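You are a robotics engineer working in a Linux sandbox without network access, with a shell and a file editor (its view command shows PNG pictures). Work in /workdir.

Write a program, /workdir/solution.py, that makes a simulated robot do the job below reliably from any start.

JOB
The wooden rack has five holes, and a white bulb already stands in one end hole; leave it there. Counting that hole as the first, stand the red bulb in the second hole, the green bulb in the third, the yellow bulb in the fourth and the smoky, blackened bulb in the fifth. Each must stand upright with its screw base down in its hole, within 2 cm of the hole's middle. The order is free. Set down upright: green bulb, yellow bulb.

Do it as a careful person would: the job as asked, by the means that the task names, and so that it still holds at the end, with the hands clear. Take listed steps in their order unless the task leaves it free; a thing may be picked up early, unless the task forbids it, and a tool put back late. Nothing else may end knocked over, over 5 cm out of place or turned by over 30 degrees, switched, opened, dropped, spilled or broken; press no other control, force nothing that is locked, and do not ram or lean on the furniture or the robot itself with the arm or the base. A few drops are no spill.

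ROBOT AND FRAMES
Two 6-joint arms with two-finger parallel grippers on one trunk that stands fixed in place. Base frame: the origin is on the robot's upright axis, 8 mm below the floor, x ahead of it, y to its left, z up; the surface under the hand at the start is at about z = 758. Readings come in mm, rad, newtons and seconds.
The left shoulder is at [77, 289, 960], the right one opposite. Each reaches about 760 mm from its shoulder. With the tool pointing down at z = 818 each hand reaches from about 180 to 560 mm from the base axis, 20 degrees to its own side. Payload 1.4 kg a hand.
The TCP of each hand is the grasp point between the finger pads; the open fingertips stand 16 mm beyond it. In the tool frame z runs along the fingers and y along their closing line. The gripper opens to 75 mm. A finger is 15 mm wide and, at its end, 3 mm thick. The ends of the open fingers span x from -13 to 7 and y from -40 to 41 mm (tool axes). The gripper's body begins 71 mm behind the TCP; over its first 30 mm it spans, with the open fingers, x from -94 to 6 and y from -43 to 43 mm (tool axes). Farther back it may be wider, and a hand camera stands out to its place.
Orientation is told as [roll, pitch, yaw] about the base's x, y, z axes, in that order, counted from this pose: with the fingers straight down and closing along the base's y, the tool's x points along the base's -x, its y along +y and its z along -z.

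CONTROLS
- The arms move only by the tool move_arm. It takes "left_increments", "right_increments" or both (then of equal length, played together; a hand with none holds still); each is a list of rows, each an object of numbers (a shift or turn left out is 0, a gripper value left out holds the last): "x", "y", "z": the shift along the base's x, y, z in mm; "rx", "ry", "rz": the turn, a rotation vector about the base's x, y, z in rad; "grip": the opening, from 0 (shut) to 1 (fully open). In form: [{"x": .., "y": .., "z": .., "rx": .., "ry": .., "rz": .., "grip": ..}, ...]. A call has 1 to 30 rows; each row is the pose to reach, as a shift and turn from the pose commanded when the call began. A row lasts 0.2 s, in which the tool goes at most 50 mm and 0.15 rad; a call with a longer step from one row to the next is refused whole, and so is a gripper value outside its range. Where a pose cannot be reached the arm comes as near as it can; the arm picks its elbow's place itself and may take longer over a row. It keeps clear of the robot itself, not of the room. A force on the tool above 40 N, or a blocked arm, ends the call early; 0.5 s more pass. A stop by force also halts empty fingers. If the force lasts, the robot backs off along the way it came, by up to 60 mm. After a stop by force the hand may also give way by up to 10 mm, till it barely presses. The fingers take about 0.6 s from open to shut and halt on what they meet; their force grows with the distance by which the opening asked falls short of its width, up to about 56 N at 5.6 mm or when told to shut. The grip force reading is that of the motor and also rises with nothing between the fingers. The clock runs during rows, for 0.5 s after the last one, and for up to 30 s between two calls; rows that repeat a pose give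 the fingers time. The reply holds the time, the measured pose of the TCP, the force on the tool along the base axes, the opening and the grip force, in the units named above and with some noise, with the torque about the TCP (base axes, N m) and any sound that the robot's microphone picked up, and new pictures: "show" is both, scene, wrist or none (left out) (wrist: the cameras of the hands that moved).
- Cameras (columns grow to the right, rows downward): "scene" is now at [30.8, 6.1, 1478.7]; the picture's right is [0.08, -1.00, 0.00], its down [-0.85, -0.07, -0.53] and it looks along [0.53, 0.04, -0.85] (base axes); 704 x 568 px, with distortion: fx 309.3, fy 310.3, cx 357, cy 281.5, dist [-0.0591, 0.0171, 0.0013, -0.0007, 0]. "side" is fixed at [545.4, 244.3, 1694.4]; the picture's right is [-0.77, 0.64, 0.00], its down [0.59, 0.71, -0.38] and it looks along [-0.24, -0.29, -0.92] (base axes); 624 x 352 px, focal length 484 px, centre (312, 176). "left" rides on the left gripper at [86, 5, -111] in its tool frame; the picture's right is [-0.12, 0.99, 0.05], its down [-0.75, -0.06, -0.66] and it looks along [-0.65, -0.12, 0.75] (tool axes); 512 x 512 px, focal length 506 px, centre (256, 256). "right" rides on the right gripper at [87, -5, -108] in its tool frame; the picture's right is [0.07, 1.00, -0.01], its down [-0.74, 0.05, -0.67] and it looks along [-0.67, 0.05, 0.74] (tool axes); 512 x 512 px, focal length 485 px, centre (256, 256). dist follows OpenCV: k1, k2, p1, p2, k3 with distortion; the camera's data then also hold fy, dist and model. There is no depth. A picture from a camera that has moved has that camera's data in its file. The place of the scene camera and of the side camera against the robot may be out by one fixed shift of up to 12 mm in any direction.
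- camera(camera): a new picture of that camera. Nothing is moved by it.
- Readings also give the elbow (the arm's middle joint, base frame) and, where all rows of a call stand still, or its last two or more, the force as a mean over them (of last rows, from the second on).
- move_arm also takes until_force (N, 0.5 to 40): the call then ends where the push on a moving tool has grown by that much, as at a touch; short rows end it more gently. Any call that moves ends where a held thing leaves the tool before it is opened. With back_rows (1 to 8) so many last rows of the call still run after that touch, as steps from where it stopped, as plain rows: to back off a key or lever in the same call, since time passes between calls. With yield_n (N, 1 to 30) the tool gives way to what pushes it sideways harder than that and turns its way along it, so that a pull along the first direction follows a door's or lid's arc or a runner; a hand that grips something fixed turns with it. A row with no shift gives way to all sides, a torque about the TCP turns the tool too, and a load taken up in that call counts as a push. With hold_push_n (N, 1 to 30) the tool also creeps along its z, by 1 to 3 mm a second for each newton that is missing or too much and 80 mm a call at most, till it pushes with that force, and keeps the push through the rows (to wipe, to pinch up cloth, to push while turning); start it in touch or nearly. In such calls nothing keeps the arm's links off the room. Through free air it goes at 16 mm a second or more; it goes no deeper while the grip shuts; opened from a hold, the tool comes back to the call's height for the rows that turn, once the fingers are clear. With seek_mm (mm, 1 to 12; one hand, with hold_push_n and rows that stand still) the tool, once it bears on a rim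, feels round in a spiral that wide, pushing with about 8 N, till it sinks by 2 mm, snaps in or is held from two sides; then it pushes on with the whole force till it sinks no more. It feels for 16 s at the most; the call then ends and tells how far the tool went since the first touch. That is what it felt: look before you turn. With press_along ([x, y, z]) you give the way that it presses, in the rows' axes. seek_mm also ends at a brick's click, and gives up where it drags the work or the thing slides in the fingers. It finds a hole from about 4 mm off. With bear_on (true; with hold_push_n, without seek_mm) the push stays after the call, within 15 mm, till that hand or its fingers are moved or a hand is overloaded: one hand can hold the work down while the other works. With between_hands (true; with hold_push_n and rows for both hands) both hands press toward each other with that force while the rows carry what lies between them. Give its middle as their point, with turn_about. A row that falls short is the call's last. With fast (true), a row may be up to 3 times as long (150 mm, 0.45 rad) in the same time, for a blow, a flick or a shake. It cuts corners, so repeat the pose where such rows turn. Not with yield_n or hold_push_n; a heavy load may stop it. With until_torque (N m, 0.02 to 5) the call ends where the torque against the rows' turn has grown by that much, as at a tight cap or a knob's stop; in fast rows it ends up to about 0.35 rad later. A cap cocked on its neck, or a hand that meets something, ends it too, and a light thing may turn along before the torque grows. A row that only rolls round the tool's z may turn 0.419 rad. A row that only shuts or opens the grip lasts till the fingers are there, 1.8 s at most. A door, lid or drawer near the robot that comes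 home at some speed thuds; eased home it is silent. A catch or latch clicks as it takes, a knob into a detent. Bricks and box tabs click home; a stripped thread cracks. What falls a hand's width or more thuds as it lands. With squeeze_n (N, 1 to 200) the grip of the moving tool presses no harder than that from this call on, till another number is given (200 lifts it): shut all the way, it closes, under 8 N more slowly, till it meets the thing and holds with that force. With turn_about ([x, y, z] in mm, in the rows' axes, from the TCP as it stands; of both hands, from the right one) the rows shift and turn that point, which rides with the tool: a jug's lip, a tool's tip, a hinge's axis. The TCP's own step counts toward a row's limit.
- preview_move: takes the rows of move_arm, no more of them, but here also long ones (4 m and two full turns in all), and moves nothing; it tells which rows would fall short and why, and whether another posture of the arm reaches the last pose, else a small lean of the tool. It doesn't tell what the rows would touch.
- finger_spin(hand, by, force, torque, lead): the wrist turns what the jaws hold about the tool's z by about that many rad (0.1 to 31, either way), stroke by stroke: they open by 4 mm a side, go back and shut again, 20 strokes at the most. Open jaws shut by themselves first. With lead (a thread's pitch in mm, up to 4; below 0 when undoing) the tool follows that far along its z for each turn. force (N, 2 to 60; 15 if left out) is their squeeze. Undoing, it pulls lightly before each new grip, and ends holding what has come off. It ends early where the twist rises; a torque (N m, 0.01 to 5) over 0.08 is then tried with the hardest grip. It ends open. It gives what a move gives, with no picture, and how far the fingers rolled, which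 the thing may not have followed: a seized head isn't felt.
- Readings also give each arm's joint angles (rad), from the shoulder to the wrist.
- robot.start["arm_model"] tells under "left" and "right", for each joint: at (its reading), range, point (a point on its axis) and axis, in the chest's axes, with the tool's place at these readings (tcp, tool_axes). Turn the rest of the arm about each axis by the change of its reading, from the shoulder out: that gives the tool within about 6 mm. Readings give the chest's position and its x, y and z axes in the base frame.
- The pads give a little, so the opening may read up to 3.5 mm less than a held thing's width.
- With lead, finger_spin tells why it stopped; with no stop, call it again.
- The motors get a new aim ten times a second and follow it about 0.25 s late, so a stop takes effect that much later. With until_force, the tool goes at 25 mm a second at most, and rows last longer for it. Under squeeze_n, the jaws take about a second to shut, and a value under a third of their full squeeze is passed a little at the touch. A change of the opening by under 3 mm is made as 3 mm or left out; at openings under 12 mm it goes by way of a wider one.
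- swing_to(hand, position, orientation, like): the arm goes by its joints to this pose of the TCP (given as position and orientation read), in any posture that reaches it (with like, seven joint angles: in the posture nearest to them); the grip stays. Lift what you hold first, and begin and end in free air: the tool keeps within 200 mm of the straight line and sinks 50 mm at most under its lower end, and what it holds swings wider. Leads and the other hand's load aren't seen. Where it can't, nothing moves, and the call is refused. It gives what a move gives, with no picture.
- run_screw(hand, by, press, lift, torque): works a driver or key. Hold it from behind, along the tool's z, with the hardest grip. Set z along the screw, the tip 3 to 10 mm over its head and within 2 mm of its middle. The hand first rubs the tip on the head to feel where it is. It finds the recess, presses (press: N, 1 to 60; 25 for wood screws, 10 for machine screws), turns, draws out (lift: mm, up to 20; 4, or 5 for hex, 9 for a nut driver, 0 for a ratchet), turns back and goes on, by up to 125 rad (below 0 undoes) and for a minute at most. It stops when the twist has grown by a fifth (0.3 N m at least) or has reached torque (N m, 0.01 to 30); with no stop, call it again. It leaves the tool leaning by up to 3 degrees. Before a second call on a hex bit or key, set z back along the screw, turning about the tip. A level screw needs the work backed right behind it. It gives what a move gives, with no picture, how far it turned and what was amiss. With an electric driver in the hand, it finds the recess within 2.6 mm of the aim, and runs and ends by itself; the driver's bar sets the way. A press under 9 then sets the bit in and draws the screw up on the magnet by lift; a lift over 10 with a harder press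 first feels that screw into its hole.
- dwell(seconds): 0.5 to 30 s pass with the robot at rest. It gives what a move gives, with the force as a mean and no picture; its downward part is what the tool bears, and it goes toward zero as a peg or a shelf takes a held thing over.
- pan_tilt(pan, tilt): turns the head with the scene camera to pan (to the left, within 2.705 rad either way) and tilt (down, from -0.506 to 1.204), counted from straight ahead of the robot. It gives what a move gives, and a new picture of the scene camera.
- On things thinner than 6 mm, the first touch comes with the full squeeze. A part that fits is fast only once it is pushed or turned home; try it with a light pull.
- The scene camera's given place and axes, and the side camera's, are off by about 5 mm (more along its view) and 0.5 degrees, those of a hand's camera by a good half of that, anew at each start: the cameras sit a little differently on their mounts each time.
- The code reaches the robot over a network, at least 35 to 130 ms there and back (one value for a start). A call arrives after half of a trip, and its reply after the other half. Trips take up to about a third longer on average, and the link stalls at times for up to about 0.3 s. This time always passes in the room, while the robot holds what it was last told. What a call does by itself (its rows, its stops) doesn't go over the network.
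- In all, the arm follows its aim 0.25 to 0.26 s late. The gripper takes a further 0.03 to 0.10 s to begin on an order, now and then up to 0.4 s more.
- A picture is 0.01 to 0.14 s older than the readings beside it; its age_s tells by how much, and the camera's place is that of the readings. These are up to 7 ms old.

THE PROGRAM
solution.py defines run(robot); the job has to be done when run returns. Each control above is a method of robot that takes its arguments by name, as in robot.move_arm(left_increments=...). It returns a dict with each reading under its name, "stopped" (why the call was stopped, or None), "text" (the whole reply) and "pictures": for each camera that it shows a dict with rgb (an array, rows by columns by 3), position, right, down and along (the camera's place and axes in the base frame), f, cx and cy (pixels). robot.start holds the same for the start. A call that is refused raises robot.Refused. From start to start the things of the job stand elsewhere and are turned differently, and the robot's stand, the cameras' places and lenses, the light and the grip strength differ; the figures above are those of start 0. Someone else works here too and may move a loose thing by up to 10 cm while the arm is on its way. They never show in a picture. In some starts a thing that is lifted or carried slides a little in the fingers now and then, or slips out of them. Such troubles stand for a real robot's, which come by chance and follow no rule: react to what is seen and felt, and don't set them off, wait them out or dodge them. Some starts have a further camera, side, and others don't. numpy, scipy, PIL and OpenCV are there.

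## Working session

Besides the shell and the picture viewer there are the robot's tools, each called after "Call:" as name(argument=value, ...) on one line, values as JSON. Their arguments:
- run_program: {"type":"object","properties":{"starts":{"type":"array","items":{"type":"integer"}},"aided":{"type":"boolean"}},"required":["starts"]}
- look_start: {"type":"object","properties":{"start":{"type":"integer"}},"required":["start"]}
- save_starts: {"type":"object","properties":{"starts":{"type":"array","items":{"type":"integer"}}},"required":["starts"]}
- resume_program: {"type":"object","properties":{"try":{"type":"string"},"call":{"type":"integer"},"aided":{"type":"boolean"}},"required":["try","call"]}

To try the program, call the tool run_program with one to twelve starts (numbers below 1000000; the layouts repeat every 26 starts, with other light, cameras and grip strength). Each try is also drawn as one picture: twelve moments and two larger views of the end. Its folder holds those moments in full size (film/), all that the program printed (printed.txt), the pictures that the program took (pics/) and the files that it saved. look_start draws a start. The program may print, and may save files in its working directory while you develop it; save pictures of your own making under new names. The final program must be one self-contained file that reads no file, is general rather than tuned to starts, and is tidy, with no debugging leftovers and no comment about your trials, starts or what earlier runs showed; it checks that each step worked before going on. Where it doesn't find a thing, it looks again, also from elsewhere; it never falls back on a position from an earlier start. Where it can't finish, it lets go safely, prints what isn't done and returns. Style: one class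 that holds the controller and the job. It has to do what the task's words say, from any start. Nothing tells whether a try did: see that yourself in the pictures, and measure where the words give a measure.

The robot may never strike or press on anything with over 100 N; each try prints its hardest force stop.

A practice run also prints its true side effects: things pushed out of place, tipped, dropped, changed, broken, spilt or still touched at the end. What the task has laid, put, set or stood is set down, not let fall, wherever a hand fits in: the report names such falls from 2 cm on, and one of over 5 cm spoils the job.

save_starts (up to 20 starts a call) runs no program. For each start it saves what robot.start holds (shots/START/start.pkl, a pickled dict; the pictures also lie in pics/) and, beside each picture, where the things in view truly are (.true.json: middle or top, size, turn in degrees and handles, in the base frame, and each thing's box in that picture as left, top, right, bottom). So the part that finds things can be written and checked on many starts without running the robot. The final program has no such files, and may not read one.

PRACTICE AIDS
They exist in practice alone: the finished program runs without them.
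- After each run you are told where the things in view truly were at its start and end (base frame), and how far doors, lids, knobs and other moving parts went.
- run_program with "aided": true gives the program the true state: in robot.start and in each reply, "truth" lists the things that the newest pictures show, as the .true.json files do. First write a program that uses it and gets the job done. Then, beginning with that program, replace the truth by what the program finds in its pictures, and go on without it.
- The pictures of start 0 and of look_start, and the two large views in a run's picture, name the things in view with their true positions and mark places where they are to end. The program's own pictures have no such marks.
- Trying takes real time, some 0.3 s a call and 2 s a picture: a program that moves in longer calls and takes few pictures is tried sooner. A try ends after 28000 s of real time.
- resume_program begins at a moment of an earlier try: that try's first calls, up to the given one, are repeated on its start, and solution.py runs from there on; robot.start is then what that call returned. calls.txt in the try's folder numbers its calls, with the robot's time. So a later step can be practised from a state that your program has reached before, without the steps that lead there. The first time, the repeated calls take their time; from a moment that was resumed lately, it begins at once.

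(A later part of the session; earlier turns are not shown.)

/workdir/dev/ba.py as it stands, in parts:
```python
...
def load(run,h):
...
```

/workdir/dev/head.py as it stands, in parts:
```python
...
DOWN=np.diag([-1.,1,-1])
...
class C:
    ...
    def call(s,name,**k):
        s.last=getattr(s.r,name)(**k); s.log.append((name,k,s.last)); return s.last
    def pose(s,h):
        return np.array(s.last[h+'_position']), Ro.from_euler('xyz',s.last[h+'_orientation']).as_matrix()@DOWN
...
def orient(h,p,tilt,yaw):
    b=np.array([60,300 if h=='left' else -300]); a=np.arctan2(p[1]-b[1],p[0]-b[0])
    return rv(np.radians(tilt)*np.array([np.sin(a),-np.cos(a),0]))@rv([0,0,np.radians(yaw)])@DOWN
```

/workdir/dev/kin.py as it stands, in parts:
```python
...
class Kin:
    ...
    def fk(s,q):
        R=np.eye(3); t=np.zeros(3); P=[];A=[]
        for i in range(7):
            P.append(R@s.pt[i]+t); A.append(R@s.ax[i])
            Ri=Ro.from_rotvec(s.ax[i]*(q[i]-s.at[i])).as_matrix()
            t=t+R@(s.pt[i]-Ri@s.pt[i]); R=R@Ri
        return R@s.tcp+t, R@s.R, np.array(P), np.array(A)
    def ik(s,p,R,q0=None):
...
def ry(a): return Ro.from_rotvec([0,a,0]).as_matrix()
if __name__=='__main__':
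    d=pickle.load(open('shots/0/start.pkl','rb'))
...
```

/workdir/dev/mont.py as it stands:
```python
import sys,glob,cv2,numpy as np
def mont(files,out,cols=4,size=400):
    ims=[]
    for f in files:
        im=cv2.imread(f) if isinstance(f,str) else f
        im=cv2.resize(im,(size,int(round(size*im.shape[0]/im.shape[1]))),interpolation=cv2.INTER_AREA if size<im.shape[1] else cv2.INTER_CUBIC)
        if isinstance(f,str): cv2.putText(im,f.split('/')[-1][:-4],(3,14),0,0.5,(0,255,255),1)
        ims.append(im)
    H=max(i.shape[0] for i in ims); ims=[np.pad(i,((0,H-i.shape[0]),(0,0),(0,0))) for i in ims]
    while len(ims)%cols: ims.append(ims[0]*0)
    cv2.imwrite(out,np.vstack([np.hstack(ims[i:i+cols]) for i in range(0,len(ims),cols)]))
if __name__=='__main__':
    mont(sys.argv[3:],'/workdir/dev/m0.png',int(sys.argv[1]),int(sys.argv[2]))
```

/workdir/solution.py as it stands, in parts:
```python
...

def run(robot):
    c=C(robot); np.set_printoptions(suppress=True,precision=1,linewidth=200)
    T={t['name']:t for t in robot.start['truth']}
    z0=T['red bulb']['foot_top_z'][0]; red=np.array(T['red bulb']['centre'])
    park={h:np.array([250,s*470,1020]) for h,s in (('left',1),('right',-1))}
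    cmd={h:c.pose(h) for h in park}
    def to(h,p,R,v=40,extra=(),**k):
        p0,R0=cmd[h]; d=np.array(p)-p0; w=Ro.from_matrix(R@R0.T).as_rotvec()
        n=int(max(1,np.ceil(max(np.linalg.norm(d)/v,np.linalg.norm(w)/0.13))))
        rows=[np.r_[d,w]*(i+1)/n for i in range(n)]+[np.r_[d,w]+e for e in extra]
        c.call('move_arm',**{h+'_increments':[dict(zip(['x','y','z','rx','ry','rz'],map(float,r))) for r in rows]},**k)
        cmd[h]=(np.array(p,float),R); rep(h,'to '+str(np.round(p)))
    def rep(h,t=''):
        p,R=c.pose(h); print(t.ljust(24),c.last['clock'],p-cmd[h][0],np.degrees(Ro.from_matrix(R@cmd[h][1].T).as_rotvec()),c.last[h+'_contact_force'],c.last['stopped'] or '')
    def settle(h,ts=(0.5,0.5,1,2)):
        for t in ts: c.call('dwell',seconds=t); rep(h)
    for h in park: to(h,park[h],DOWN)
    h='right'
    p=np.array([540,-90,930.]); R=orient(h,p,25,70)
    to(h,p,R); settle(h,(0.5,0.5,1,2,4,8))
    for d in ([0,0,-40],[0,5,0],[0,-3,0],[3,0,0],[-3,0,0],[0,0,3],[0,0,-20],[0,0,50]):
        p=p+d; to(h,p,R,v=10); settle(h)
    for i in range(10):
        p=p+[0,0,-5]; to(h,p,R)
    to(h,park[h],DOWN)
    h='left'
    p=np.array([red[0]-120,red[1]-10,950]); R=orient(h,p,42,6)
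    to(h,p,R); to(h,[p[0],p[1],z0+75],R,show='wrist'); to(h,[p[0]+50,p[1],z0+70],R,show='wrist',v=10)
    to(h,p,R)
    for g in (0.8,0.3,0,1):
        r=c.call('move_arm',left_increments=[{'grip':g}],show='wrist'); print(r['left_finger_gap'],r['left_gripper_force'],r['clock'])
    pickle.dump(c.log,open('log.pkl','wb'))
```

```bash
cd /workdir && cat runs/003_start12/printed.txt; python3 dev/mont.py 3 512 $(ls runs/003_start12/pics/*_left.png | tail -6)
```

```text
to [ 250  470 1020]      0.8 [ 0.2 -0.8 -2.3] [-0.1  0.3  0.2] [-1.8, -2.2, -2.5] 
to [ 250 -470 1020]      3.1 [-2.4  1.9  0.6] [-0.4  0.1 -0.1] [-3.4, 3.0, -2.2] 
to [540. -90. 930.]      6.2 [-1.2 -2.7  6.5] [ 0.3 -0.3 -0.3] [4.1, 1.8, 1.3] 
                         7.3 [-1.  -2.6  6.3] [ 0.4 -0.4 -0.3] [-0.4, -0.5, 1.2] 
                         8.3 [-1.  -2.6  6.3] [ 0.4 -0.4 -0.3] [-1.7, -0.9, 0.1] 
                         9.9 [-1.  -2.6  6.3] [ 0.4 -0.4 -0.3] [-0.4, -0.7, 0.9] 
                         12.4 [-1.  -2.6  6.3] [ 0.4 -0.4 -0.3] [-1.5, -0.5, 0.5] 
                         16.9 [-1.  -2.6  6.3] [ 0.4 -0.4 -0.3] [-1.1, -0.5, 0.7] 
                         25.5 [-1.  -2.6  6.3] [ 0.4 -0.4 -0.3] [-0.6, -1.5, 0.3] 
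to [540. -90. 890.]      26.8 [ 0.7 -1.4  9.9] [ 0.6 -0.7 -0.3] [2.1, 0.6, 2.2] 
                         27.9 [ 0.7 -1.4  9.9] [ 0.6 -0.7 -0.3] [0.3, -0.8, 2.3] 
                         28.9 [ 0.7 -1.4  9.9] [ 0.6 -0.7 -0.3] [0.2, 0.0, 1.8] 
                         30.4 [ 0.7 -1.4  9.9] [ 0.6 -0.7 -0.3] [0.5, -0.5, 1.7] 
                         33.0 [ 0.7 -1.4  9.9] [ 0.6 -0.7 -0.3] [0.1, -0.8, 2.4] 
to [540. -85. 890.]      33.7 [-2.1 -2.   4.4] [ 0.3 -0.2  0.3] [-2.3, -1.6, 0.6] 
                         34.8 [-2.1 -2.   4.5] [ 0.3 -0.2  0.3] [-2.7, -1.2, -1.1] 
                         35.8 [-2.1 -2.   4.5] [ 0.3 -0.2  0.3] [-3.5, -0.8, 0.9] 
                         37.3 [-2.1 -2.   4.5] [ 0.3 -0.2  0.3] [-2.7, -1.5, 0.6] 
                         39.9 [-2.1 -2.   4.5] [ 0.3 -0.2  0.3] [-3.5, -1.0, 0.7] 
to [540. -88. 890.]      40.6 [-1.   0.2  4.9] [ 0.4 -0.4  0.1] [-0.5, 0.0, -0.3] 
                         41.7 [-1.   0.2  4.8] [ 0.4 -0.4  0.1] [-0.2, -0.2, 1.1] 
                         42.7 [-1.   0.2  4.8] [ 0.4 -0.4  0.1] [0.7, 0.3, 2.0] 
                         44.2 [-1.   0.2  4.8] [ 0.4 -0.4  0.1] [-0.1, -1.3, 1.3] 
                         46.8 [-1.   0.2  4.8] [ 0.4 -0.4  0.1] [0.1, -0.9, 1.8] 
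to [543. -88. 890.]      47.5 [-2.9  0.4  2.1] [ 0.3 -0.2  0.1] [-6.1, -3.4, -0.9] 
                         48.6 [-2.9  0.4  2.2] [ 0.3 -0.2  0.1] [-5.4, -3.4, -1.2] 
                         49.6 [-2.9  0.4  2.2] [ 0.3 -0.2  0.1] [-4.9, -1.4, -0.9] 
                         51.1 [-2.9  0.4  2.2] [ 0.3 -0.2  0.1] [-5.4, -2.7, -0.1] 
                         53.7 [-2.9  0.4  2.2] [ 0.3 -0.2  0.1] [-5.9, -2.7, -0.4] 
to [540. -88. 890.]      54.4 [0.1 0.9 2.5] [ 0.3 -0.2  0.1] [2.9, 1.1, 1.1] 
                         55.5 [0.1 0.9 2.4] [ 0.3 -0.2  0.1] [2.4, 1.0, 0.8] 
                         56.5 [0.1 0.9 2.4] [ 0.3 -0.2  0.1] [1.3, 1.3, 0.6] 
                         58.0 [0.1 0.9 2.4] [ 0.3 -0.2  0.1] [2.0, 1.5, 0.4] 
                         60.6 [0.1 0.9 2.4] [ 0.3 -0.2  0.1] [0.6, 1.0, 1.0] 
to [540. -88. 893.]      61.3 [ 0.1  0.9 -0.5] [ 0.3 -0.2  0.1] [0.7, -0.3, 0.1] 
                         62.4 [ 0.1  0.9 -0.5] [ 0.3 -0.2  0.1] [0.5, 0.4, 0.7] 
                         63.4 [ 0.1  0.9 -0.5] [ 0.3 -0.2  0.1] [1.7, 0.6, 0.0] 
                         65.0 [ 0.1  0.9 -0.5] [ 0.3 -0.2  0.1] [1.8, 0.6, 0.3] 
                         67.5 [ 0.1  0.9 -0.5] [ 0.3 -0.2  0.1] [0.6, 0.8, 0.3] 
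to [540. -88. 873.]      68.4 [-2.1  0.2  3.2] [ 0.3 -0.2  0.1] [-3.4, -3.3, 0.4] 
                         69.5 [-1.9 -0.2  3.4] [ 0.3 -0.2  0.1] [0.0, -0.7, 0.6] 
                         70.5 [-1.9 -0.2  3.4] [ 0.3 -0.2  0.1] [-0.2, 0.9, 0.8] 
                         72.1 [-1.9 -0.2  3.4] [ 0.3 -0.2  0.1] [-0.1, 0.6, 0.6] 
                         74.6 [-1.9 -0.2  3.3] [ 0.3 -0.2  0.1] [-0.5, -0.3, 0.7] 
to [540. -88. 923.]      76.2 [-2.2 -0.2 -8.8] [-0.2  0.7  0.2] [-2.7, -1.5, -2.3] 
                         77.2 [-2.2 -0.1 -8.7] [-0.2  0.7  0.2] [-0.9, -0.4, -2.4] 
                         78.2 [-2.2 -0.1 -8.7] [-0.2  0.7  0.2] [-1.5, -0.2, -2.3] 
                         79.8 [-2.2 -0.1 -8.7] [-0.2  0.7  0.2] [-1.5, -0.6, -2.4] 
                         82.3 [-2.2 -0.1 -8.7] [-0.2  0.7  0.2] [-1.8, -0.6, -2.3] 
to [540. -88. 918.]      83.0 [-0.7 -0.1 -3.5] [-0.   0.4  0.1] [1.9, 2.1, 1.1] 
to [540. -88. 913.]      83.8 [-0.5  0.3 -1.2] [0.  0.3 0.2] [4.0, 2.8, 2.0] 
to [540. -88. 908.]      84.5 [-0.6 -0.3 -1.5] [-0.1  0.4  0.1] [3.4, 1.7, 1.4] 
to [540. -88. 903.]      85.4 [-0.5  0.9 -0.3] [0.1 0.1 0.2] [-1.3, -0.7, -0.9] 
to [540. -88. 898.]      86.1 [-0.4 -0.1 -0.1] [0.1 0.1 0.2] [3.6, 2.0, 1.8] 
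to [540. -88. 893.]      86.9 [-0.6 -0.3  0.2] [0.1 0.1 0.1] [3.0, 1.0, 0.9] 
to [540. -88. 888.]      87.6 [-0.7 -0.2  1.1] [ 0.2 -0.1  0.1] [2.9, 1.1, 0.8] 
to [540. -88. 883.]      88.4 [0.8 0.3 5.3] [ 0.4 -0.4  0.1] [1.1, 1.2, 1.9] 
to [540. -88. 878.]      89.1 [-0.1  0.3  5.6] [ 0.4 -0.4  0.1] [0.4, 0.1, 1.8] 
to [540. -88. 873.]      89.9 [1.3 1.3 8.1] [ 0.5 -0.6  0. ] [-0.8, -0.8, 1.6] 
to [ 250 -470 1020]      93.0 [1.6 2.9 2. ] [ 0.1 -0.1 -0.2] [-1.1, 1.4, -1.2] 
to [373. 335. 950.]      94.8 [ 0.1  0.6 -2.7] [-0.1  0.4 -0.2] [1.9, 1.4, 0.0] 
to [373. 335. 825.]      96.1 [ 1.3 -1.1  5. ] [ 0.  -0.5 -0.3] [-0.4, 0.5, 3.0] 
to [423. 335. 820.]      97.9 [-1.6 -0.3  1.5] [-0.  -0.4 -0.3] [-4.0, -0.9, 0.5] 
to [373. 335. 950.]      99.2 [-1.8 -1.5 -4.5] [-0.   0.6  0.1] [0.1, -0.8, -2.2] 
60.1 0.1 100.2
23.0 0.0 101.2
0.0 42.9 102.1
74.9 0.1 103.3
```

View /workdir/dev/m0.png

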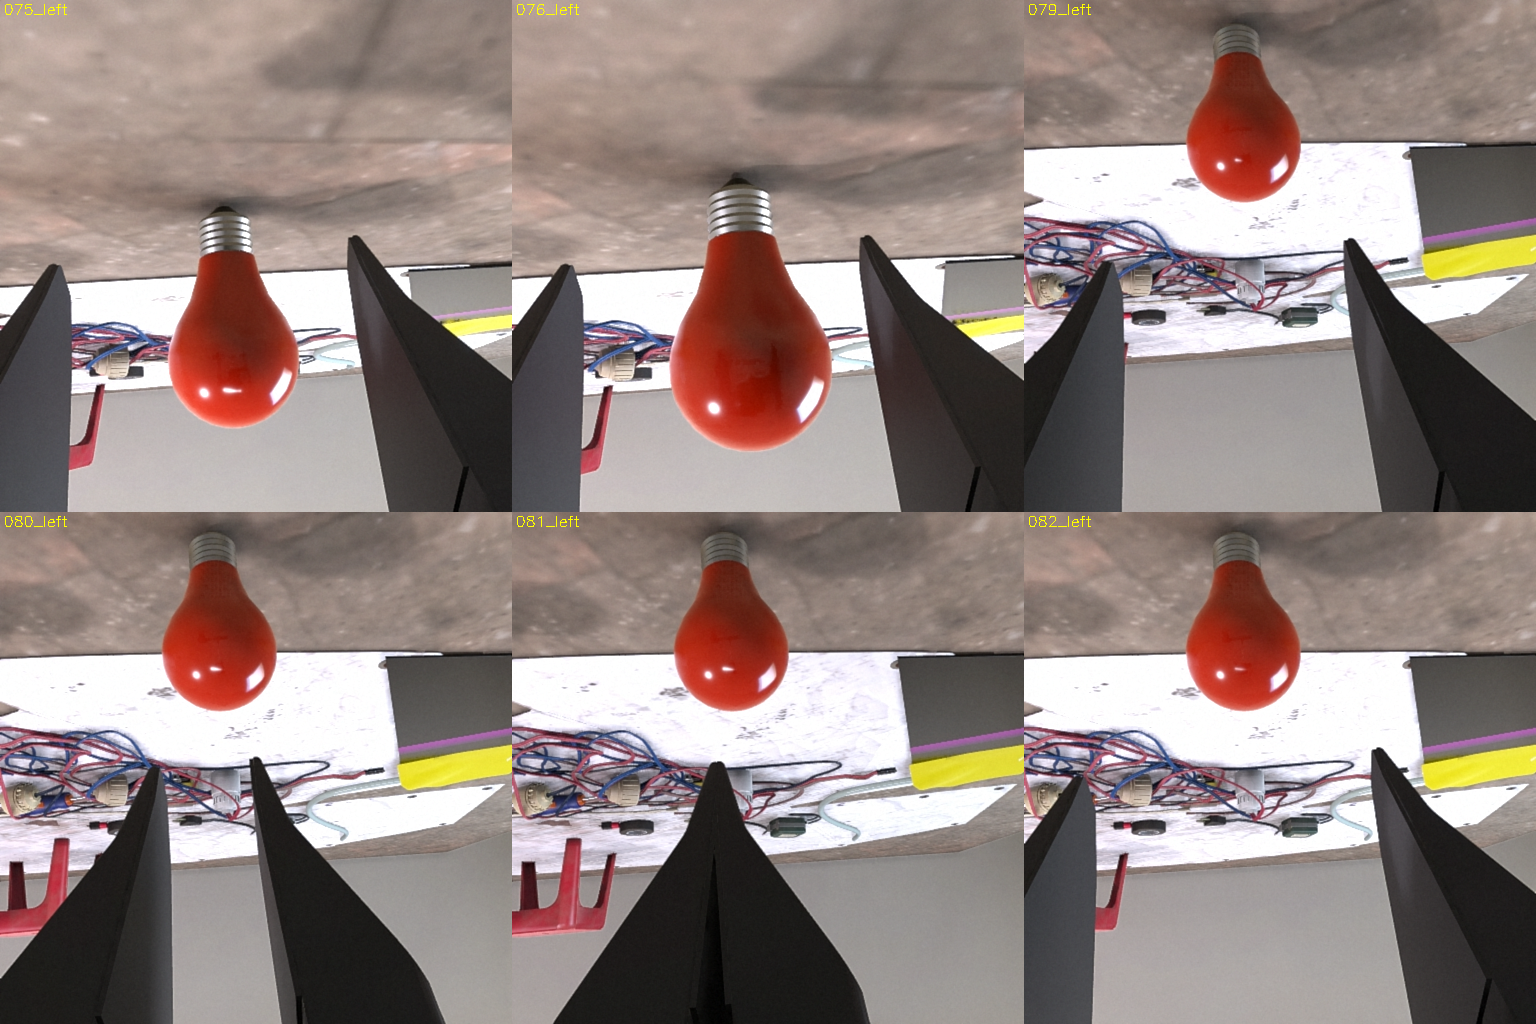

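```bash
cd /workdir && cat > dev/jf.py <<'E'
import sys; sys.path.insert(0,'dev')
from kin import *
np.set_printoptions(suppress=True,precision=0,linewidth=200,formatter={'float':lambda x:'%5.0f'%x})
run,h=sys.argv[1:3]
log=pickle.load(open(run+'/log.pkl','rb')); st=log[0][2]
k=Kin(st['arm_model'][h],np.array(st['chest position']))
p,R=k.fk(k.at)[:2]; qp=k.at; qcp=k.at
for n,a,r in log[1:]:
    if h+'_increments' not in a: continue
    w=a[h+'_increments'][-1]; p=p+[w.get(x,0) for x in 'xyz']; R=Ro.from_rotvec([w.get(x,0) for x in('rx','ry','rz')]).as_matrix()@R
    q=np.array(r[h+'_joint angles']); qc,e=k.ik(p,R,q); J=[0,1,3,4,5,6]
    print('dcmd',1000*(qc-qcp)[J],'dq',1000*(q-qp)[J],'cmd-q',1000*(qc-q)[J],'%.1f'%e); qp=q; qcp=qc
E
python3 dev/jf.py runs/003_start12 right; echo; python3 dev/jf.py runs/002_start0 left | head -30
```

```text
dcmd [-1158  -170     2   172     7 -1154] dq [-1152  -185    15   170    14 -1147] cmd-q [   -6    15   -12     2    -7    -7] 0.0
dcmd [ 1107   669  -547  -557    28  -121] dq [ 1098   665  -551  -552    19  -128] cmd-q [    3    19    -9    -3     2     0] 0.0
dcmd [   -0    10   142  -152    -0    -0] dq [    0     7   136  -154     0     2] cmd-q [    3    22    -3    -1     2    -2] 0.0
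dcmd [    9    11   -19     8     4     8] dq [   10    11     0     2     0     0] cmd-q [    2    21   -22     5     6     6] 0.0
dcmd [   -5    -7    12    -5    -2    -5] dq [   -3     0     0    -2     0     0] cmd-q [   -0    15   -10     2     3     1] 0.0
dcmd [   -3    13   -22     9    -1    -3] dq [    0    10    -9     0     0     0] cmd-q [   -3    17   -23    11     2    -1] 0.0
dcmd [    3   -13    22    -9     1     3] dq [    1     0     0     0     0     0] cmd-q [   -1     5    -1     2     3     1] 0.0
dcmd [    0    -2    -9    11     0    -0] dq [    0     0     0     0     0     0] cmd-q [   -1     3   -10    13     3     1] 0.0
dcmd [   -0    14    57   -70    -0    -0] dq [    0     0    63   -64     0     0] cmd-q [   -1    17   -16     7     3     1] 0.0
dcmd [    0   -22  -162   184     0     0] dq [    0     0  -155   176     0     0] cmd-q [   -1    -5   -24    14     3     1] 0.0
dcmd [   -0     0    20   -20    -0     0] dq [   -1     0     0    -7     0     0] cmd-q [   -0    -5    -4     2     3     1] 0.0
dcmd [    0     1    18   -19     0    -0] dq [    0     0    12   -16     0     0] cmd-q [   -0    -4     3    -2     3     1] 0.0
dcmd [   -0     1    18   -19    -0     0] dq [    0     0    21   -17     0     0] cmd-q [   -0    -3    -1    -4     3     1] 0.0
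dcmd [    0     2    17   -19     0    -0] dq [    1     0    16   -23     0     0] cmd-q [   -1    -1     0     1     3     1] 0.0
dcmd [   -0     2    16   -18    -0    -0] dq [   -1     0    19   -19     0     0] cmd-q [   -0     1    -2     1     3     1] 0.0
dcmd [   -0     2    16   -18    -0    -0] dq [    0     0    19   -19     0     0] cmd-q [   -0     3    -5     2     3     1] 0.0
dcmd [    0     3    15   -18     0    -0] dq [    0     0    18   -19     0     0] cmd-q [   -0     6    -8     3     3     1] 0.0
dcmd [    0     3    15   -18     0    -0] dq [    0     0     3   -13     0     0] cmd-q [   -0     9     3    -2     3     1] 0.0
dcmd [   -0     4    14   -18    -0     0] dq [    0     0    19   -17     0     0] cmd-q [   -0    13    -2    -2     3     1] 0.0
dcmd [   -0     4    13   -17    -0     0] dq [    0     5     2   -12     0     0] cmd-q [   -0    12     9    -7     3     1] 0.0
dcmd [-1111  -695   365   765   -29   118] dq [-1102  -684   368   764   -30   131] cmd-q [   -9     1     6    -6     4   -12] 0.0

dcmd [-1217  -276   172   105    -0 -1212] dq [-1213  -275   176    96    11 -1208] cmd-q [   -3    -0    -5     9   -11    -4] 0.0
dcmd [ 1207   523  -410  -296   -17  1208] dq [ 1197   527  -425  -287   -31  1192] cmd-q [    7    -4    11    -1     4    12] 0.0
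dcmd [    5     4     2     9    12    11] dq [    6     0     3     0     9    16] cmd-q [    6    -0     9     8     6     8] 0.0
dcmd [    1     1     3     5     2    -5] dq [    0     0     9     4     3     0] cmd-q [    7     1     3     9     6     2] 0.0
dcmd [   98    74  -116   -47    -8    95] dq [  110    80  -136   -19    -3    98] cmd-q [   -5    -6    23   -19     1    -1] 0.0
dcmd [  -12    -7    22   -28    -5    -2] dq [   -7    -1    22   -35    -2    -2] cmd-q [   -9   -12    23   -12    -3    -1] 0.0
dcmd [   -5    -5     1     6    -3    -1] dq [   -6    -2     9     0     2     2] cmd-q [   -9   -15    15    -6    -8    -5] 0.0
dcmd [  -48    46    -1  -139    -9   -48] dq [  -52    16    18  -149    -7   -44] cmd-q [   -4    16    -4     3   -10    -9] 0.0
dcmd [    4    32   -20     9    -1    -5] dq [    2    35   -14    11    -2    -9] cmd-q [   -2    12   -10     2    -9    -5] 0.0
dcmd [    3    -5    -4    -2     0     2] dq [    2     3   -13     2    -2     0] cmd-q [   -1     4    -1    -2    -6    -3] 0.0
dcmd [  -96  -163   258   -99     3   -94] dq [  -98  -148   253  -102    -2   -94] cmd-q [    1   -11     4     1    -1    -3] 0.0
dcmd [    3   -13     2     6     6    -2] dq [    2    -7     4     9     6     0] cmd-q [    2   -16     2    -2    -1    -5] 0.0
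dcmd [   -0    -7     2    -7    -1    -1] dq [    0    -7     3    -9     0    -2] cmd-q [    2   -17     1     0    -2    -4] 0.0
dcmd [   -1     7  -213   207    -0     0] dq [    0     3  -212   205     0    -1] cmd-q [    1   -12    -0     2    -2    -3] 0.0
dcmd [    0    -1     6    -1     1     4] dq [    0     0    -2     1     0     1] cmd-q [    1   -13     8     1    -1    -0] 0.0
dcmd [   -1     0     7    -3     0     1] dq [    0     0     0     2     0     0] cmd-q [    0   -13    15    -4    -1     1] 0.0
dcmd [  -57    50   171  -393    -4   -53] dq [  -55    26   181  -398     0   -43] cmd-q [   -2    11     6     1    -5    -9] 0.0
dcmd [   -3    25   -13     8    -4   -10] dq [    0    25     0     7    -2    -7] cmd-q [   -5    11    -8     1    -7   -12] 0.0
dcmd [   -2    -0   -13     1    -3    -2] dq [   -1     0    -1    -3    -4    -4] cmd-q [   -6    10   -20     5    -5    -9] 0.0
dcmd [   71    16   -45    26    35  -721] dq [   63    19   -62    29    23  -724] cmd-q [    2     7    -3     2     7    -6] 0.0
dcmd [    9    -5    19    -7    15     3] dq [   10     0     9    -3    21     2] cmd-q [    1     2     7    -2     1    -5] 0.0
dcmd [   -2    -5     9    -3    -6     3] dq [   -2    -2     4    -2    -3     0] cmd-q [    1    -1    12    -3    -2    -2] 0.0
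dcmd [   -1  -149   279  -130    36  -793] dq [    0  -138   289  -131    29  -789] cmd-q [   -0   -12     2    -3     5    -6] 0.0
dcmd [   -3   -10    -9     1     1    -7] dq [    0    -8     2    -3     4     0] cmd-q [   -3   -14    -9     2     2   -13] 0.0
dcmd [   -2    -3    -7     2    -2    -4] dq [   -1    -4    -9     3     0    -9] cmd-q [   -4   -13    -7     0    -0    -9] 0.0
dcmd [   91   128  -206    77    -7    96] dq [   87   101  -209    82    -6    84] cmd-q [    1    13    -4    -5    -1     3] 0.0
dcmd [    3    27     0    -2    -4    13] dq [    3    30    -2    -2    -1     9] cmd-q [    1    11    -2    -4    -4     7] 0.0
dcmd [   -0    -1     1     0    -2     3] dq [    0     0     0     2    -2     7] cmd-q [    1    10    -1    -6    -4     3] 0.0
dcmd [  -91  -130   211   -81     8   -98] dq [  -87  -103   194   -78     2   -89] cmd-q [   -3   -17    16    -9     2    -6] 0.0
dcmd [   -5   -28    16    -3     2    -8] dq [   -3   -23    16    -2     5    -4] cmd-q [   -5   -22    16   -10    -1   -10] 0.0
```

```bash
cd /workdir && python3 - <<'E'
k=open('dev/kin.py').read(); k=k[:k.index("if __name__")]
s=open('dev/head.py').read()+k
s+='''
def run(robot):
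    c=C(robot); np.set_printoptions(suppress=True,precision=1,linewidth=200)
    K={h:Kin(robot.start['arm_model'][h],np.array(robot.start['chest position'])) for h in('left','right')}
    park={h:np.array([250,s*470,1020]) for h,s in (('left',1),('right',-1))}
    cmd={h:c.pose(h) for h in park}
    D=np.array([9,22,0,-24,-14,10,12])/1000
    def to(h,p,R,v=40,amps=(),D=D,**k):
        p0,R0=cmd[h]; d=np.array(p)-p0; w=Ro.from_matrix(R@R0.T).as_rotvec()
        n=int(max(1,np.ceil(max(np.linalg.norm(d)/v,np.linalg.norm(w)/0.13))))
        q,_=K[h].ik(np.array(p,float),R,np.array(c.last[h+'_joint angles'])); pp,RR,P,A=K[h].fk(q); J=np.r_[np.cross(A,pp-P).T,A.T]
        rows=[np.r_[d,w]*(i+1)/n for i in range(n)]+[np.r_[d,w]+J@D*a for a in amps]
        c.call('move_arm',**{h+'_increments':[dict(zip(['x','y','z','rx','ry','rz'],map(float,r))) for r in rows]},**k)
        cmd[h]=(np.array(p,float),R)
        return np.r_[c.pose(h)[0]-p,1000*(q-c.last[h+'_joint angles'])[[0,1,3,4,5,6]]]
    for h in park: to(h,park[h],DOWN)
    h='right'
    p=np.array([540,-90,930.]); R=orient(h,p,25,70)
    to(h,p,R)
    alt=lambda a:[x*(-1)**i for i,x in enumerate(a)]
    D2=D*[1,1,1,1,-1,1,1]
    for name,amps,DD in [('none',[],D),('1.0x10',alt(np.linspace(1,0,11)),D),('1.5x15',alt(np.linspace(1.5,0,16)),D),('1.0x10 D2',alt(np.linspace(1,0,11)),D2),('1.0x10 abs',alt(np.linspace(1,0,11)),abs(D)),('slow1.0',np.repeat(alt(np.linspace(1,0,9)),2),D),('0.7x6',alt(np.linspace(.7,0,7)),D),('2x20',alt(np.linspace(2,0,21)),D)]:
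        g=np.random.default_rng(0)
        E=np.array([to(h,p+g.uniform(-10,10,3),R,v=10,amps=amps,D=DD) for i in range(10)])
        print(name.ljust(12),'mean',E.mean(0),'sd',E.std(0))
'''
open('solution.py','w').write(s)
E
```

```text
(no output)
```

Call:
run_program(starts=[12,0], aided=true)

```text
start 12: the program ran to its end; ended at 277 s after 83 calls; force stops 0; side effects: none; picture: runs/004_start12/film.png
truly, at the start (base frame, mm): red bulb middle [493.0, 345.0, 802.0], turned 82.0 degrees; wooden bulb rack middle [542.0, 12.0, 765.0], turned -94.0 degrees; green bulb middle [334.0, 77.0, 802.0], turned 157.0 degrees; yellow bulb middle [409.0, -40.0, 802.0], turned -94.0 degrees; blackened bulb middle [382.0, -122.0, 802.0], turned 81.0 degrees; empty hole of the bulb rack top [534.0, -124.0, 758.0], turned -94.0 degrees; white bulb middle [550.0, 147.0, 810.0], turned 7.0 degrees; test clamp lid middle [452.0, 648.0, 787.0], turned to -0.0 degrees (shut 0.0, open 100.0)
truly, at the end (base frame, mm): red bulb middle [493.0, 345.0, 802.0], turned 82.0 degrees; wooden bulb rack middle [542.0, 12.0, 765.0], turned -94.0 degrees; green bulb middle [334.0, 77.0, 802.0], turned 157.0 degrees; yellow bulb middle [409.0, -40.0, 802.0], turned -94.0 degrees; blackened bulb middle [382.0, -122.0, 802.0], turned 81.0 degrees; empty hole of the bulb rack top [534.0, -124.0, 758.0], turned -94.0 degrees; white bulb middle [550.0, 147.0, 810.0], turned 7.0 degrees; white banner offcut middle [748.0, -260.0, 751.0], its own corners [[595.0, 43.0, 751.0], [802.0, -575.0, 751.0], [856.0, -558.0, 751.0], [774.0, -44.0, 752.0]], 100% lying open; taped-off cord end middle [709.0, 124.0, 754.0], turned -84.0 degrees; test clamp lid middle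 [452.0, 648.0, 787.0], turned to -0.0 degrees (shut 0.0, open 100.0); green printed banner middle [654.0, -331.0, 751.0], its own corners [[577.0, 5.0, 751.0], [507.0, -731.0, 751.0], [854.0, -590.0, 752.0], [763.0, -282.0, 751.0]], 100% lying open; taped brown cord middle [887.0, 56.0, 755.0]; long red wire middle [824.0, 167.0, 762.0]; looped brown cord middle [939.0, 30.0, 753.0]; long cream cord middle [955.0, -155.0, 754.0]
truly, parts that move: test clamp lid turns from 0 (shut) to 100 (open) degrees: -0 at the start, -0 to -0 on the way, -0 at the end
none         mean [-1.2  0.5 -1.7 -1.7 -1.6 -3.1  0.1 -1.4 -2.2] sd [ 1.4  1.   6.7  2.8 15.3  7.4  6.1  4.2  5.4]
1.0x10       mean [-0.6 -0.2 -2.2 -0.7 -4.5  0.7 -2.1 -1.5 -1.7] sd [0.8 0.3 2.2 1.1 3.9 6.  3.7 2.1 1.6]
1.5x15       mean [-0.3 -0.1 -0.7 -0.6 -3.7  4.1 -4.5 -1.6 -0.9] sd [0.9 0.5 1.7 1.4 2.6 6.  3.5 1.8 1.8]
1.0x10 D2    mean [-0.7 -0.1 -2.8 -0.7 -5.2 -0.2 -1.5 -0.6 -1.3] sd [0.6 0.6 1.7 1.  2.1 6.  3.9 2.7 2.1]
1.0x10 abs   mean [-0.3 -0.1 -2.9 -0.1 -6.3  1.  -0.9 -0.1 -0.7] sd [1.  0.9 2.8 1.6 6.7 8.7 3.6 1.1 2.3]
slow1.0      mean [-0.5  0.2 -1.4 -0.7 -1.6 -1.9  0.9  0.1 -1.2] sd [0.9 0.4 1.7 1.5 5.3 6.1 2.9 2.5 1.3]
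0.7x6        mean [-0.6  0.4 -2.7 -1.1 -3.8 -2.7  1.9 -0.3 -1.5] sd [0.6 0.4 2.2 1.1 5.5 7.6 4.5 2.3 2.2]
2x20         mean [-0.4  0.4 -2.  -1.  -5.7  3.2 -2.5 -1.2 -1.9] sd [0.4 0.3 2.6 0.9 3.3 5.2 4.  1.6 1.7]

start 0: the program ran to its end; ended at 281 s after 83 calls; force stops 0; side effects: none; picture: runs/004_start0/film.png
truly, at the start (base frame, mm): red bulb middle [307.0, 280.0, 810.0], turned -74.0 degrees; wooden bulb rack middle [504.0, -15.0, 773.0], turned -84.0 degrees; green bulb middle [373.0, 122.0, 810.0], turned -7.0 degrees; yellow bulb middle [398.0, -77.0, 810.0], turned -87.0 degrees; blackened bulb middle [324.0, -171.0, 810.0], turned 79.0 degrees; empty hole of the bulb rack top [517.0, -151.0, 766.0], turned -84.0 degrees; white bulb middle [491.0, 120.0, 818.0], turned -27.0 degrees; taped-off cord end middle [659.0, 122.0, 761.0], turned 98.0 degrees
truly, at the end (base frame, mm): red bulb middle [307.0, 280.0, 810.0], turned -74.0 degrees; wooden bulb rack middle [504.0, -15.0, 773.0], turned -84.0 degrees; green bulb middle [373.0, 122.0, 810.0], turned -7.0 degrees; yellow bulb middle [398.0, -77.0, 810.0], turned -87.0 degrees; blackened bulb middle [324.0, -171.0, 810.0], turned 79.0 degrees; empty hole of the bulb rack top [517.0, -151.0, 766.0], turned -84.0 degrees; white bulb middle [491.0, 120.0, 818.0], turned -27.0 degrees; test clamp lid middle [368.0, 612.0, 794.0], turned to -0.0 degrees (shut 0.0, open 100.0); taped-off cord end middle [659.0, 122.0, 761.0], turned 98.0 degrees; white banner offcut middle [759.0, -259.0, 758.0], its own corners [[574.0, 26.0, 758.0], [845.0, -567.0, 758.0], [898.0, -544.0, 758.0], [761.0, -42.0, 759.0]], 100% lying open; short blue wire end middle [796.0, -3.0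, 759.0], turned -35.0 degrees; long blue wire end middle [845.0, -54.0, 759.0], turned -8.0 degrees; taped brown cord middle [852.0, 70.0, 762.0]; long red wire middle [782.0, 177.0, 770.0]; green printed banner middle [672.0, -340.0, 759.0], its own corners [[560.0, -14.0, 758.0], [569.0, -754.0, 758.0], [899.0, -576.0, 759.0], [776.0, -280.0, 759.0]], 100% lying open; looped brown cord middle [918.0, 51.0, 760.0]
truly, parts that move: test clamp lid turns from 0 (shut) to 100 (open) degrees: -0 at the start, -0 to -0 on the way, -0 at the end
none         mean [-1.1  0.5 -1.2 -1.4 -2.9  0.7 -2.2 -2.3 -3.8] sd [ 1.2  1.3  6.9  3.1 15.1 11.7 10.1  3.   4.9]
1.0x10       mean [-0.7 -0.  -2.4 -0.2 -5.8  1.6 -2.8 -0.3 -0.9] sd [0.8 0.7 2.2 1.5 4.1 6.4 3.4 1.3 2.3]
1.5x15       mean [-0.5  0.1 -1.4 -0.1 -4.4  3.5 -3.5 -0.1  0.1] sd [0.6 0.6 1.7 1.3 2.4 5.2 3.5 1.5 0.9]
1.0x10 D2    mean [-0.1  0.6 -1.3 -0.1 -5.7  4.9 -2.9  0.7 -1. ] sd [0.4 0.6 2.1 1.1 3.9 5.3 5.  1.  2. ]
1.0x10 abs   mean [-0.6  0.5 -1.3 -0.7 -3.8  1.9 -1.8 -0.1 -2.2] sd [0.9 0.9 3.3 1.6 5.3 8.7 5.2 1.5 1.4]
slow1.0      mean [-0.5  0.  -3.2 -0.  -7.4  1.3 -1.  -0.9 -0.8] sd [0.7 0.6 2.  1.3 3.6 5.5 2.5 1.9 1.7]
0.7x6        mean [-0.9  0.5 -3.6 -0.9 -8.4  1.7 -1.7  0.6 -2.2] sd [0.7 0.5 2.  1.4 4.4 6.2 4.3 1.8 2. ]
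2x20         mean [-0.7  0.7 -1.9 -1.7 -4.   0.1  0.2 -0.9 -1.8] sd [0.6 0.5 1.7 1.1 3.8 6.2 4.5 1.2 1.6]
```

```bash
cd /workdir && python3 - <<'E'
k=open('dev/kin.py').read(); k=k[:k.index("if __name__")]
s=open('dev/head.py').read()+k
s+='''
class X(C):
    def __init__(c,robot):
        super().__init__(robot); np.set_printoptions(suppress=True,precision=1,linewidth=200)
        c.K={h:Kin(robot.start['arm_model'][h],np.array(robot.start['chest position'])) for h in('left','right')}
        c.cmd={h:c.pose(h) for h in c.K}
        c.off={'right':np.radians([-0.2,2.6,0,-3.8,3.9,0.9,-3.1]),'left':np.radians([.2,-1,0,1.7,-2.3,-.7,0])}
        c.T={t['name']:t for t in robot.start['truth']}
    def true(c,h): return c.K[h].fk(np.array(c.last[h+'_joint angles'])+c.off[h])[:2]
    def to(c,h,p,R,v=40,dith=0,grip=None,**k):
        D=np.array([9,22,0,-24,14,10,12])/1000; K=c.K[h]; want=np.array(p,float)
        q,e=K.ik(want,R,np.array(c.last[h+'_joint angles'])); p,R,P,A=K.fk(q-c.off[h]); J=np.r_[np.cross(A,p-P).T,A.T]
        p0,R0=c.cmd[h]; d=p-p0; w=Ro.from_matrix(R@R0.T).as_rotvec()
        n=int(max(1,np.ceil(max(np.linalg.norm(d)/v,np.linalg.norm(w)/0.13))))
        amps=[x*(-1)**i for i,x in enumerate(np.linspace(dith,0,9))] if dith else []
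        rows=[np.r_[d,w]*(i+1)/n for i in range(n)]+[np.r_[d,w]+J@D*a for a in amps]
        c.call('move_arm',**{h+'_increments':[dict(zip(['x','y','z','rx','ry','rz'],map(float,r))) for r in rows]},**k)
        c.cmd[h]=(p,R); c.rep(h,'to %s ik %.1f err %s'%(want,e,c.true(h)[0]-want))
    def rep(c,h,t):
        for x in c.last.get('truth',[]): c.T[x['name']]=x
        b=c.T[c.b]; print(t,c.last[h+'_contact_force'],c.last[h+'_finger_gap'],c.last[h+'_gripper_force'],c.last['stopped'] or '','|',b['centre'],b['tilt'],'rack',c.T['wooden bulb rack']['centre'],c.last.get('sound',''))
    def grip(c,h,g,**k):
        c.call('move_arm',**{h+'_increments':[{'grip':g}]},**k); c.rep(h,'grip %s'%g)
'''
open('dev/head2.py','w').write(s)
s+='''
def run(robot):
    c=X(robot); c.b='yellow bulb'
    c.to('left',[250,470,1020],DOWN)
    h='right'
    for c.b,hole,off in (('yellow bulb',[510.5,-83],[0,0]),('blackened bulb',[517,-151],[3,0])):
        g=np.array(c.T[c.b]['centre'])+[0,0,22.5]; goal=np.r_[np.add(hole,off),766+74.5]
        R=orient(h,goal,25,75)
        c.to(h,g-R[:,2]*60+[0,0,80],R,show='wrist')
        c.to(h,g-R[:,2]*60,R,dith=1,show='wrist')
        c.to(h,g-R[:,2]*30,R,v=10,dith=1,show='wrist')
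        c.to(h,g,R,v=8,dith=1,show='wrist')
        c.grip(h,0,squeeze_n=20,show='wrist')
        c.to(h,g+[0,0,130],R,v=20,show='wrist')
        c.to(h,goal+[0,0,120],R,v=25,show='wrist')
        c.to(h,goal+[0,0,45],R,v=20,dith=1,show='wrist')
        c.to(h,goal+[0,0,28],R,v=5,dith=1,show='both')
        for z in (18,10,2,-5):
            c.to(h,goal+[0,0,z],R,v=3,dith=0.7,show='wrist')
        c.grip(h,1,show='wrist')
        c.to(h,goal-R[:,2]*60,R,v=10,show='wrist')
        c.to(h,goal-R[:,2]*60+[0,0,80],R)
    print(c.last['text'])
    pickle.dump(c.log,open('log.pkl','wb'))
'''
open('solution.py','w').write(s)
E
```

```text
(no output)
```

Call:
run_program(starts=[0], aided=true)

```text
start 0: the program ran to its end; ended at 82 s after 33 calls; force stops 0; side effects: none; picture: runs/005_start0/film.png
truly, at the start (base frame, mm): red bulb middle [307.0, 280.0, 810.0], turned -74.0 degrees; wooden bulb rack middle [504.0, -15.0, 773.0], turned -84.0 degrees; green bulb middle [373.0, 122.0, 810.0], turned -7.0 degrees; yellow bulb middle [398.0, -77.0, 810.0], turned -87.0 degrees; blackened bulb middle [324.0, -171.0, 810.0], turned 79.0 degrees; empty hole of the bulb rack top [517.0, -151.0, 766.0], turned -84.0 degrees; white bulb middle [491.0, 120.0, 818.0], turned -27.0 degrees; taped-off cord end middle [659.0, 122.0, 761.0], turned 98.0 degrees
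truly, at the end (base frame, mm): red bulb middle [307.0, 280.0, 810.0], turned -74.0 degrees; wooden bulb rack middle [504.0, -15.0, 773.0], turned -84.0 degrees; green bulb middle [373.0, 122.0, 810.0], turned -7.0 degrees; yellow bulb middle [449.0, -319.0, 781.0], turned 140.0 degrees; blackened bulb middle [400.0, -289.0, 782.0], turned -14.0 degrees; empty hole of the bulb rack top [517.0, -150.0, 766.0], turned -84.0 degrees; white bulb middle [491.0, 120.0, 818.0], turned -27.0 degrees; test clamp lid middle [368.0, 612.0, 794.0], turned to -0.0 degrees (shut 0.0, open 100.0); white banner offcut middle [759.0, -259.0, 758.0], its own corners [[574.0, 26.0, 758.0], [845.0, -567.0, 758.0], [898.0, -544.0, 758.0], [761.0, -42.0, 759.0]], 100% lying open; green printed banner middle [672.0, -340.0, 759.0], its own corners [[560.0, -14.0, 758.0], [569.0, -754.0, 758.0], [899.0, -576.0, 759.0], [776.0, -280.0, 759.0]], 100% lying open; taped-off cord end middle [659.0, 122.0, 761.0], turned 98.0 degrees; short blue wire end middle [796.0, -3.0, 759.0], turned -35.0 degrees; long blue wire end middle [845.0, -54.0, 759.0], turned -8.0 degrees
truly, parts that move: test clamp lid turns from 0 (shut) to 100 (open) degrees: -0 at the start, -0 to -0 on the way, -0 at the end
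   832.5] ik 0.0 err [-1.3 -0.9 -1.3] [0.2, 0.0, -1.6] 74.5 0.1  | [324.0, -171.0, 810.0] 0 rack [504.0, -15.0, 773.0] 
grip 0 [-0.4, 0.4, 0.2] 57.7 16.3  | [320.0, -169.0, 810.0] 3 rack [504.0, -15.0, 773.0] 
to [ 324.  -171.   962.5] ik 0.0 err [-0.8 -0.3 -6.2] [0.0, -0.8, -3.6] 57.7 16.1  | [321.0, -168.0, 931.0] 3 rack [504.0, -15.0, 773.0] 
to [ 520.  -151.   960.5] ik 0.0 err [-2.2  3.4  0.3] [-7.8, -2.8, -3.5] 57.7 15.9  | [516.0, -138.0, 945.0] 3 rack [504.0, -15.0, 773.0] 
to [ 520.  -151.   885.5] ik 0.0 err [-0.7  0.3 -1. ] [2.8, 1.2, 1.6] 57.7 16.3  | [517.0, -142.0, 869.0] 3 rack [504.0, -15.0, 773.0] 
to [ 520.  -151.   868.5] ik 0.0 err [-1.   0.7 -0.6] [1.8, 1.0, -1.3] 57.7 15.6  | [517.0, -143.0, 853.0] 3 rack [504.0, -15.0, 773.0] 
to [ 520.  -151.   858.5] ik 0.0 err [-0.7 -0.3  0.7] [-0.5, -0.9, 0.5] 57.7 16.1  | [516.0, -143.0, 844.0] 3 rack [504.0, -15.0, 773.0] 
to [ 520.  -151.   850.5] ik 0.0 err [0.8 0.7 4.6] [1.4, 0.4, 2.4] 57.7 16.1  | [518.0, -143.0, 840.0] 3 rack [504.0, -15.0, 773.0] 
to [ 520.  -151.   842.5] ik 0.0 err [ 0.3  0.1 11.7] [-2.1, -0.2, 3.8] 57.7 15.8  | [518.0, -143.0, 840.0] 3 rack [504.0, -15.0, 773.0] 
to [ 520.  -151.   835.5] ik 0.0 err [ 1.3  0.2 18.3] [-2.9, -1.1, 7.2] 57.4 16.5  | [519.0, -143.0, 840.0] 3 rack [504.0, -15.0, 773.0] 
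grip 1 [-1.9, -0.1, 3.0] 74.5 0.1  | [439.0, -261.0, 792.0] 100 rack [504.0, -15.0, 773.0] 
to [ 495.9 -158.8  894.9] ik 0.0 err [ 2.6  0.4 -3.6] [3.3, 0.2, -0.8] 74.5 0.1  | [400.0, -289.0, 782.0] 77 rack [504.0, -15.0, 773.0] 
to [ 495.9 -158.8  974.9] ik 0.0 err [ 2.3 -1.5 -8.5] [-0.9, 0.1, -3.3] 74.5 0.1  | [400.0, -289.0, 782.0] 77 rack [504.0, -15.0, 773.0] 
clock: 81.8
left_position: [246.9, 471.1, 1022.6]
left_orientation: [-0.004, 0.028, 0.009]
left_contact_force: [-2.4, -2.3, -2.2]
left_wrist_torque: [0.0, -0.01, 0.05]
left_finger_gap: 74.9
left_gripper_force: 0.0
left_joint angles: [-0.632, 0.093, 0.0, 1.564, 1.51, 1.583, -0.623]
left_elbow: [96.0, 325.9, 1223.0]
right_position: [493.8, -155.9, 968.4]
right_orientation: [-0.377, -0.277, 1.313]
right_contact_force: [-0.9, 0.1, -3.3]
right_wrist_torque: [0.03, -0.11, 0.02]
right_finger_gap: 74.5
right_gripper_force: 0.1
right_joint angles: [0.403, 0.398, 0.0, 1.445, 0.834, 1.595, -0.862]
right_elbow: [171.8, -252.1, 1203.0]
right joints allow a turn about the tool's z of: [2.967, -1.047]
chest position: [0.2, -0.1, 959.8]
chest axes: [[1.0, 0.0, 0.0], [0.0, 1.0, 0.0], [0.0, 0.0, 1.0]]
head pan, tilt: [0.079, 1.014]
```

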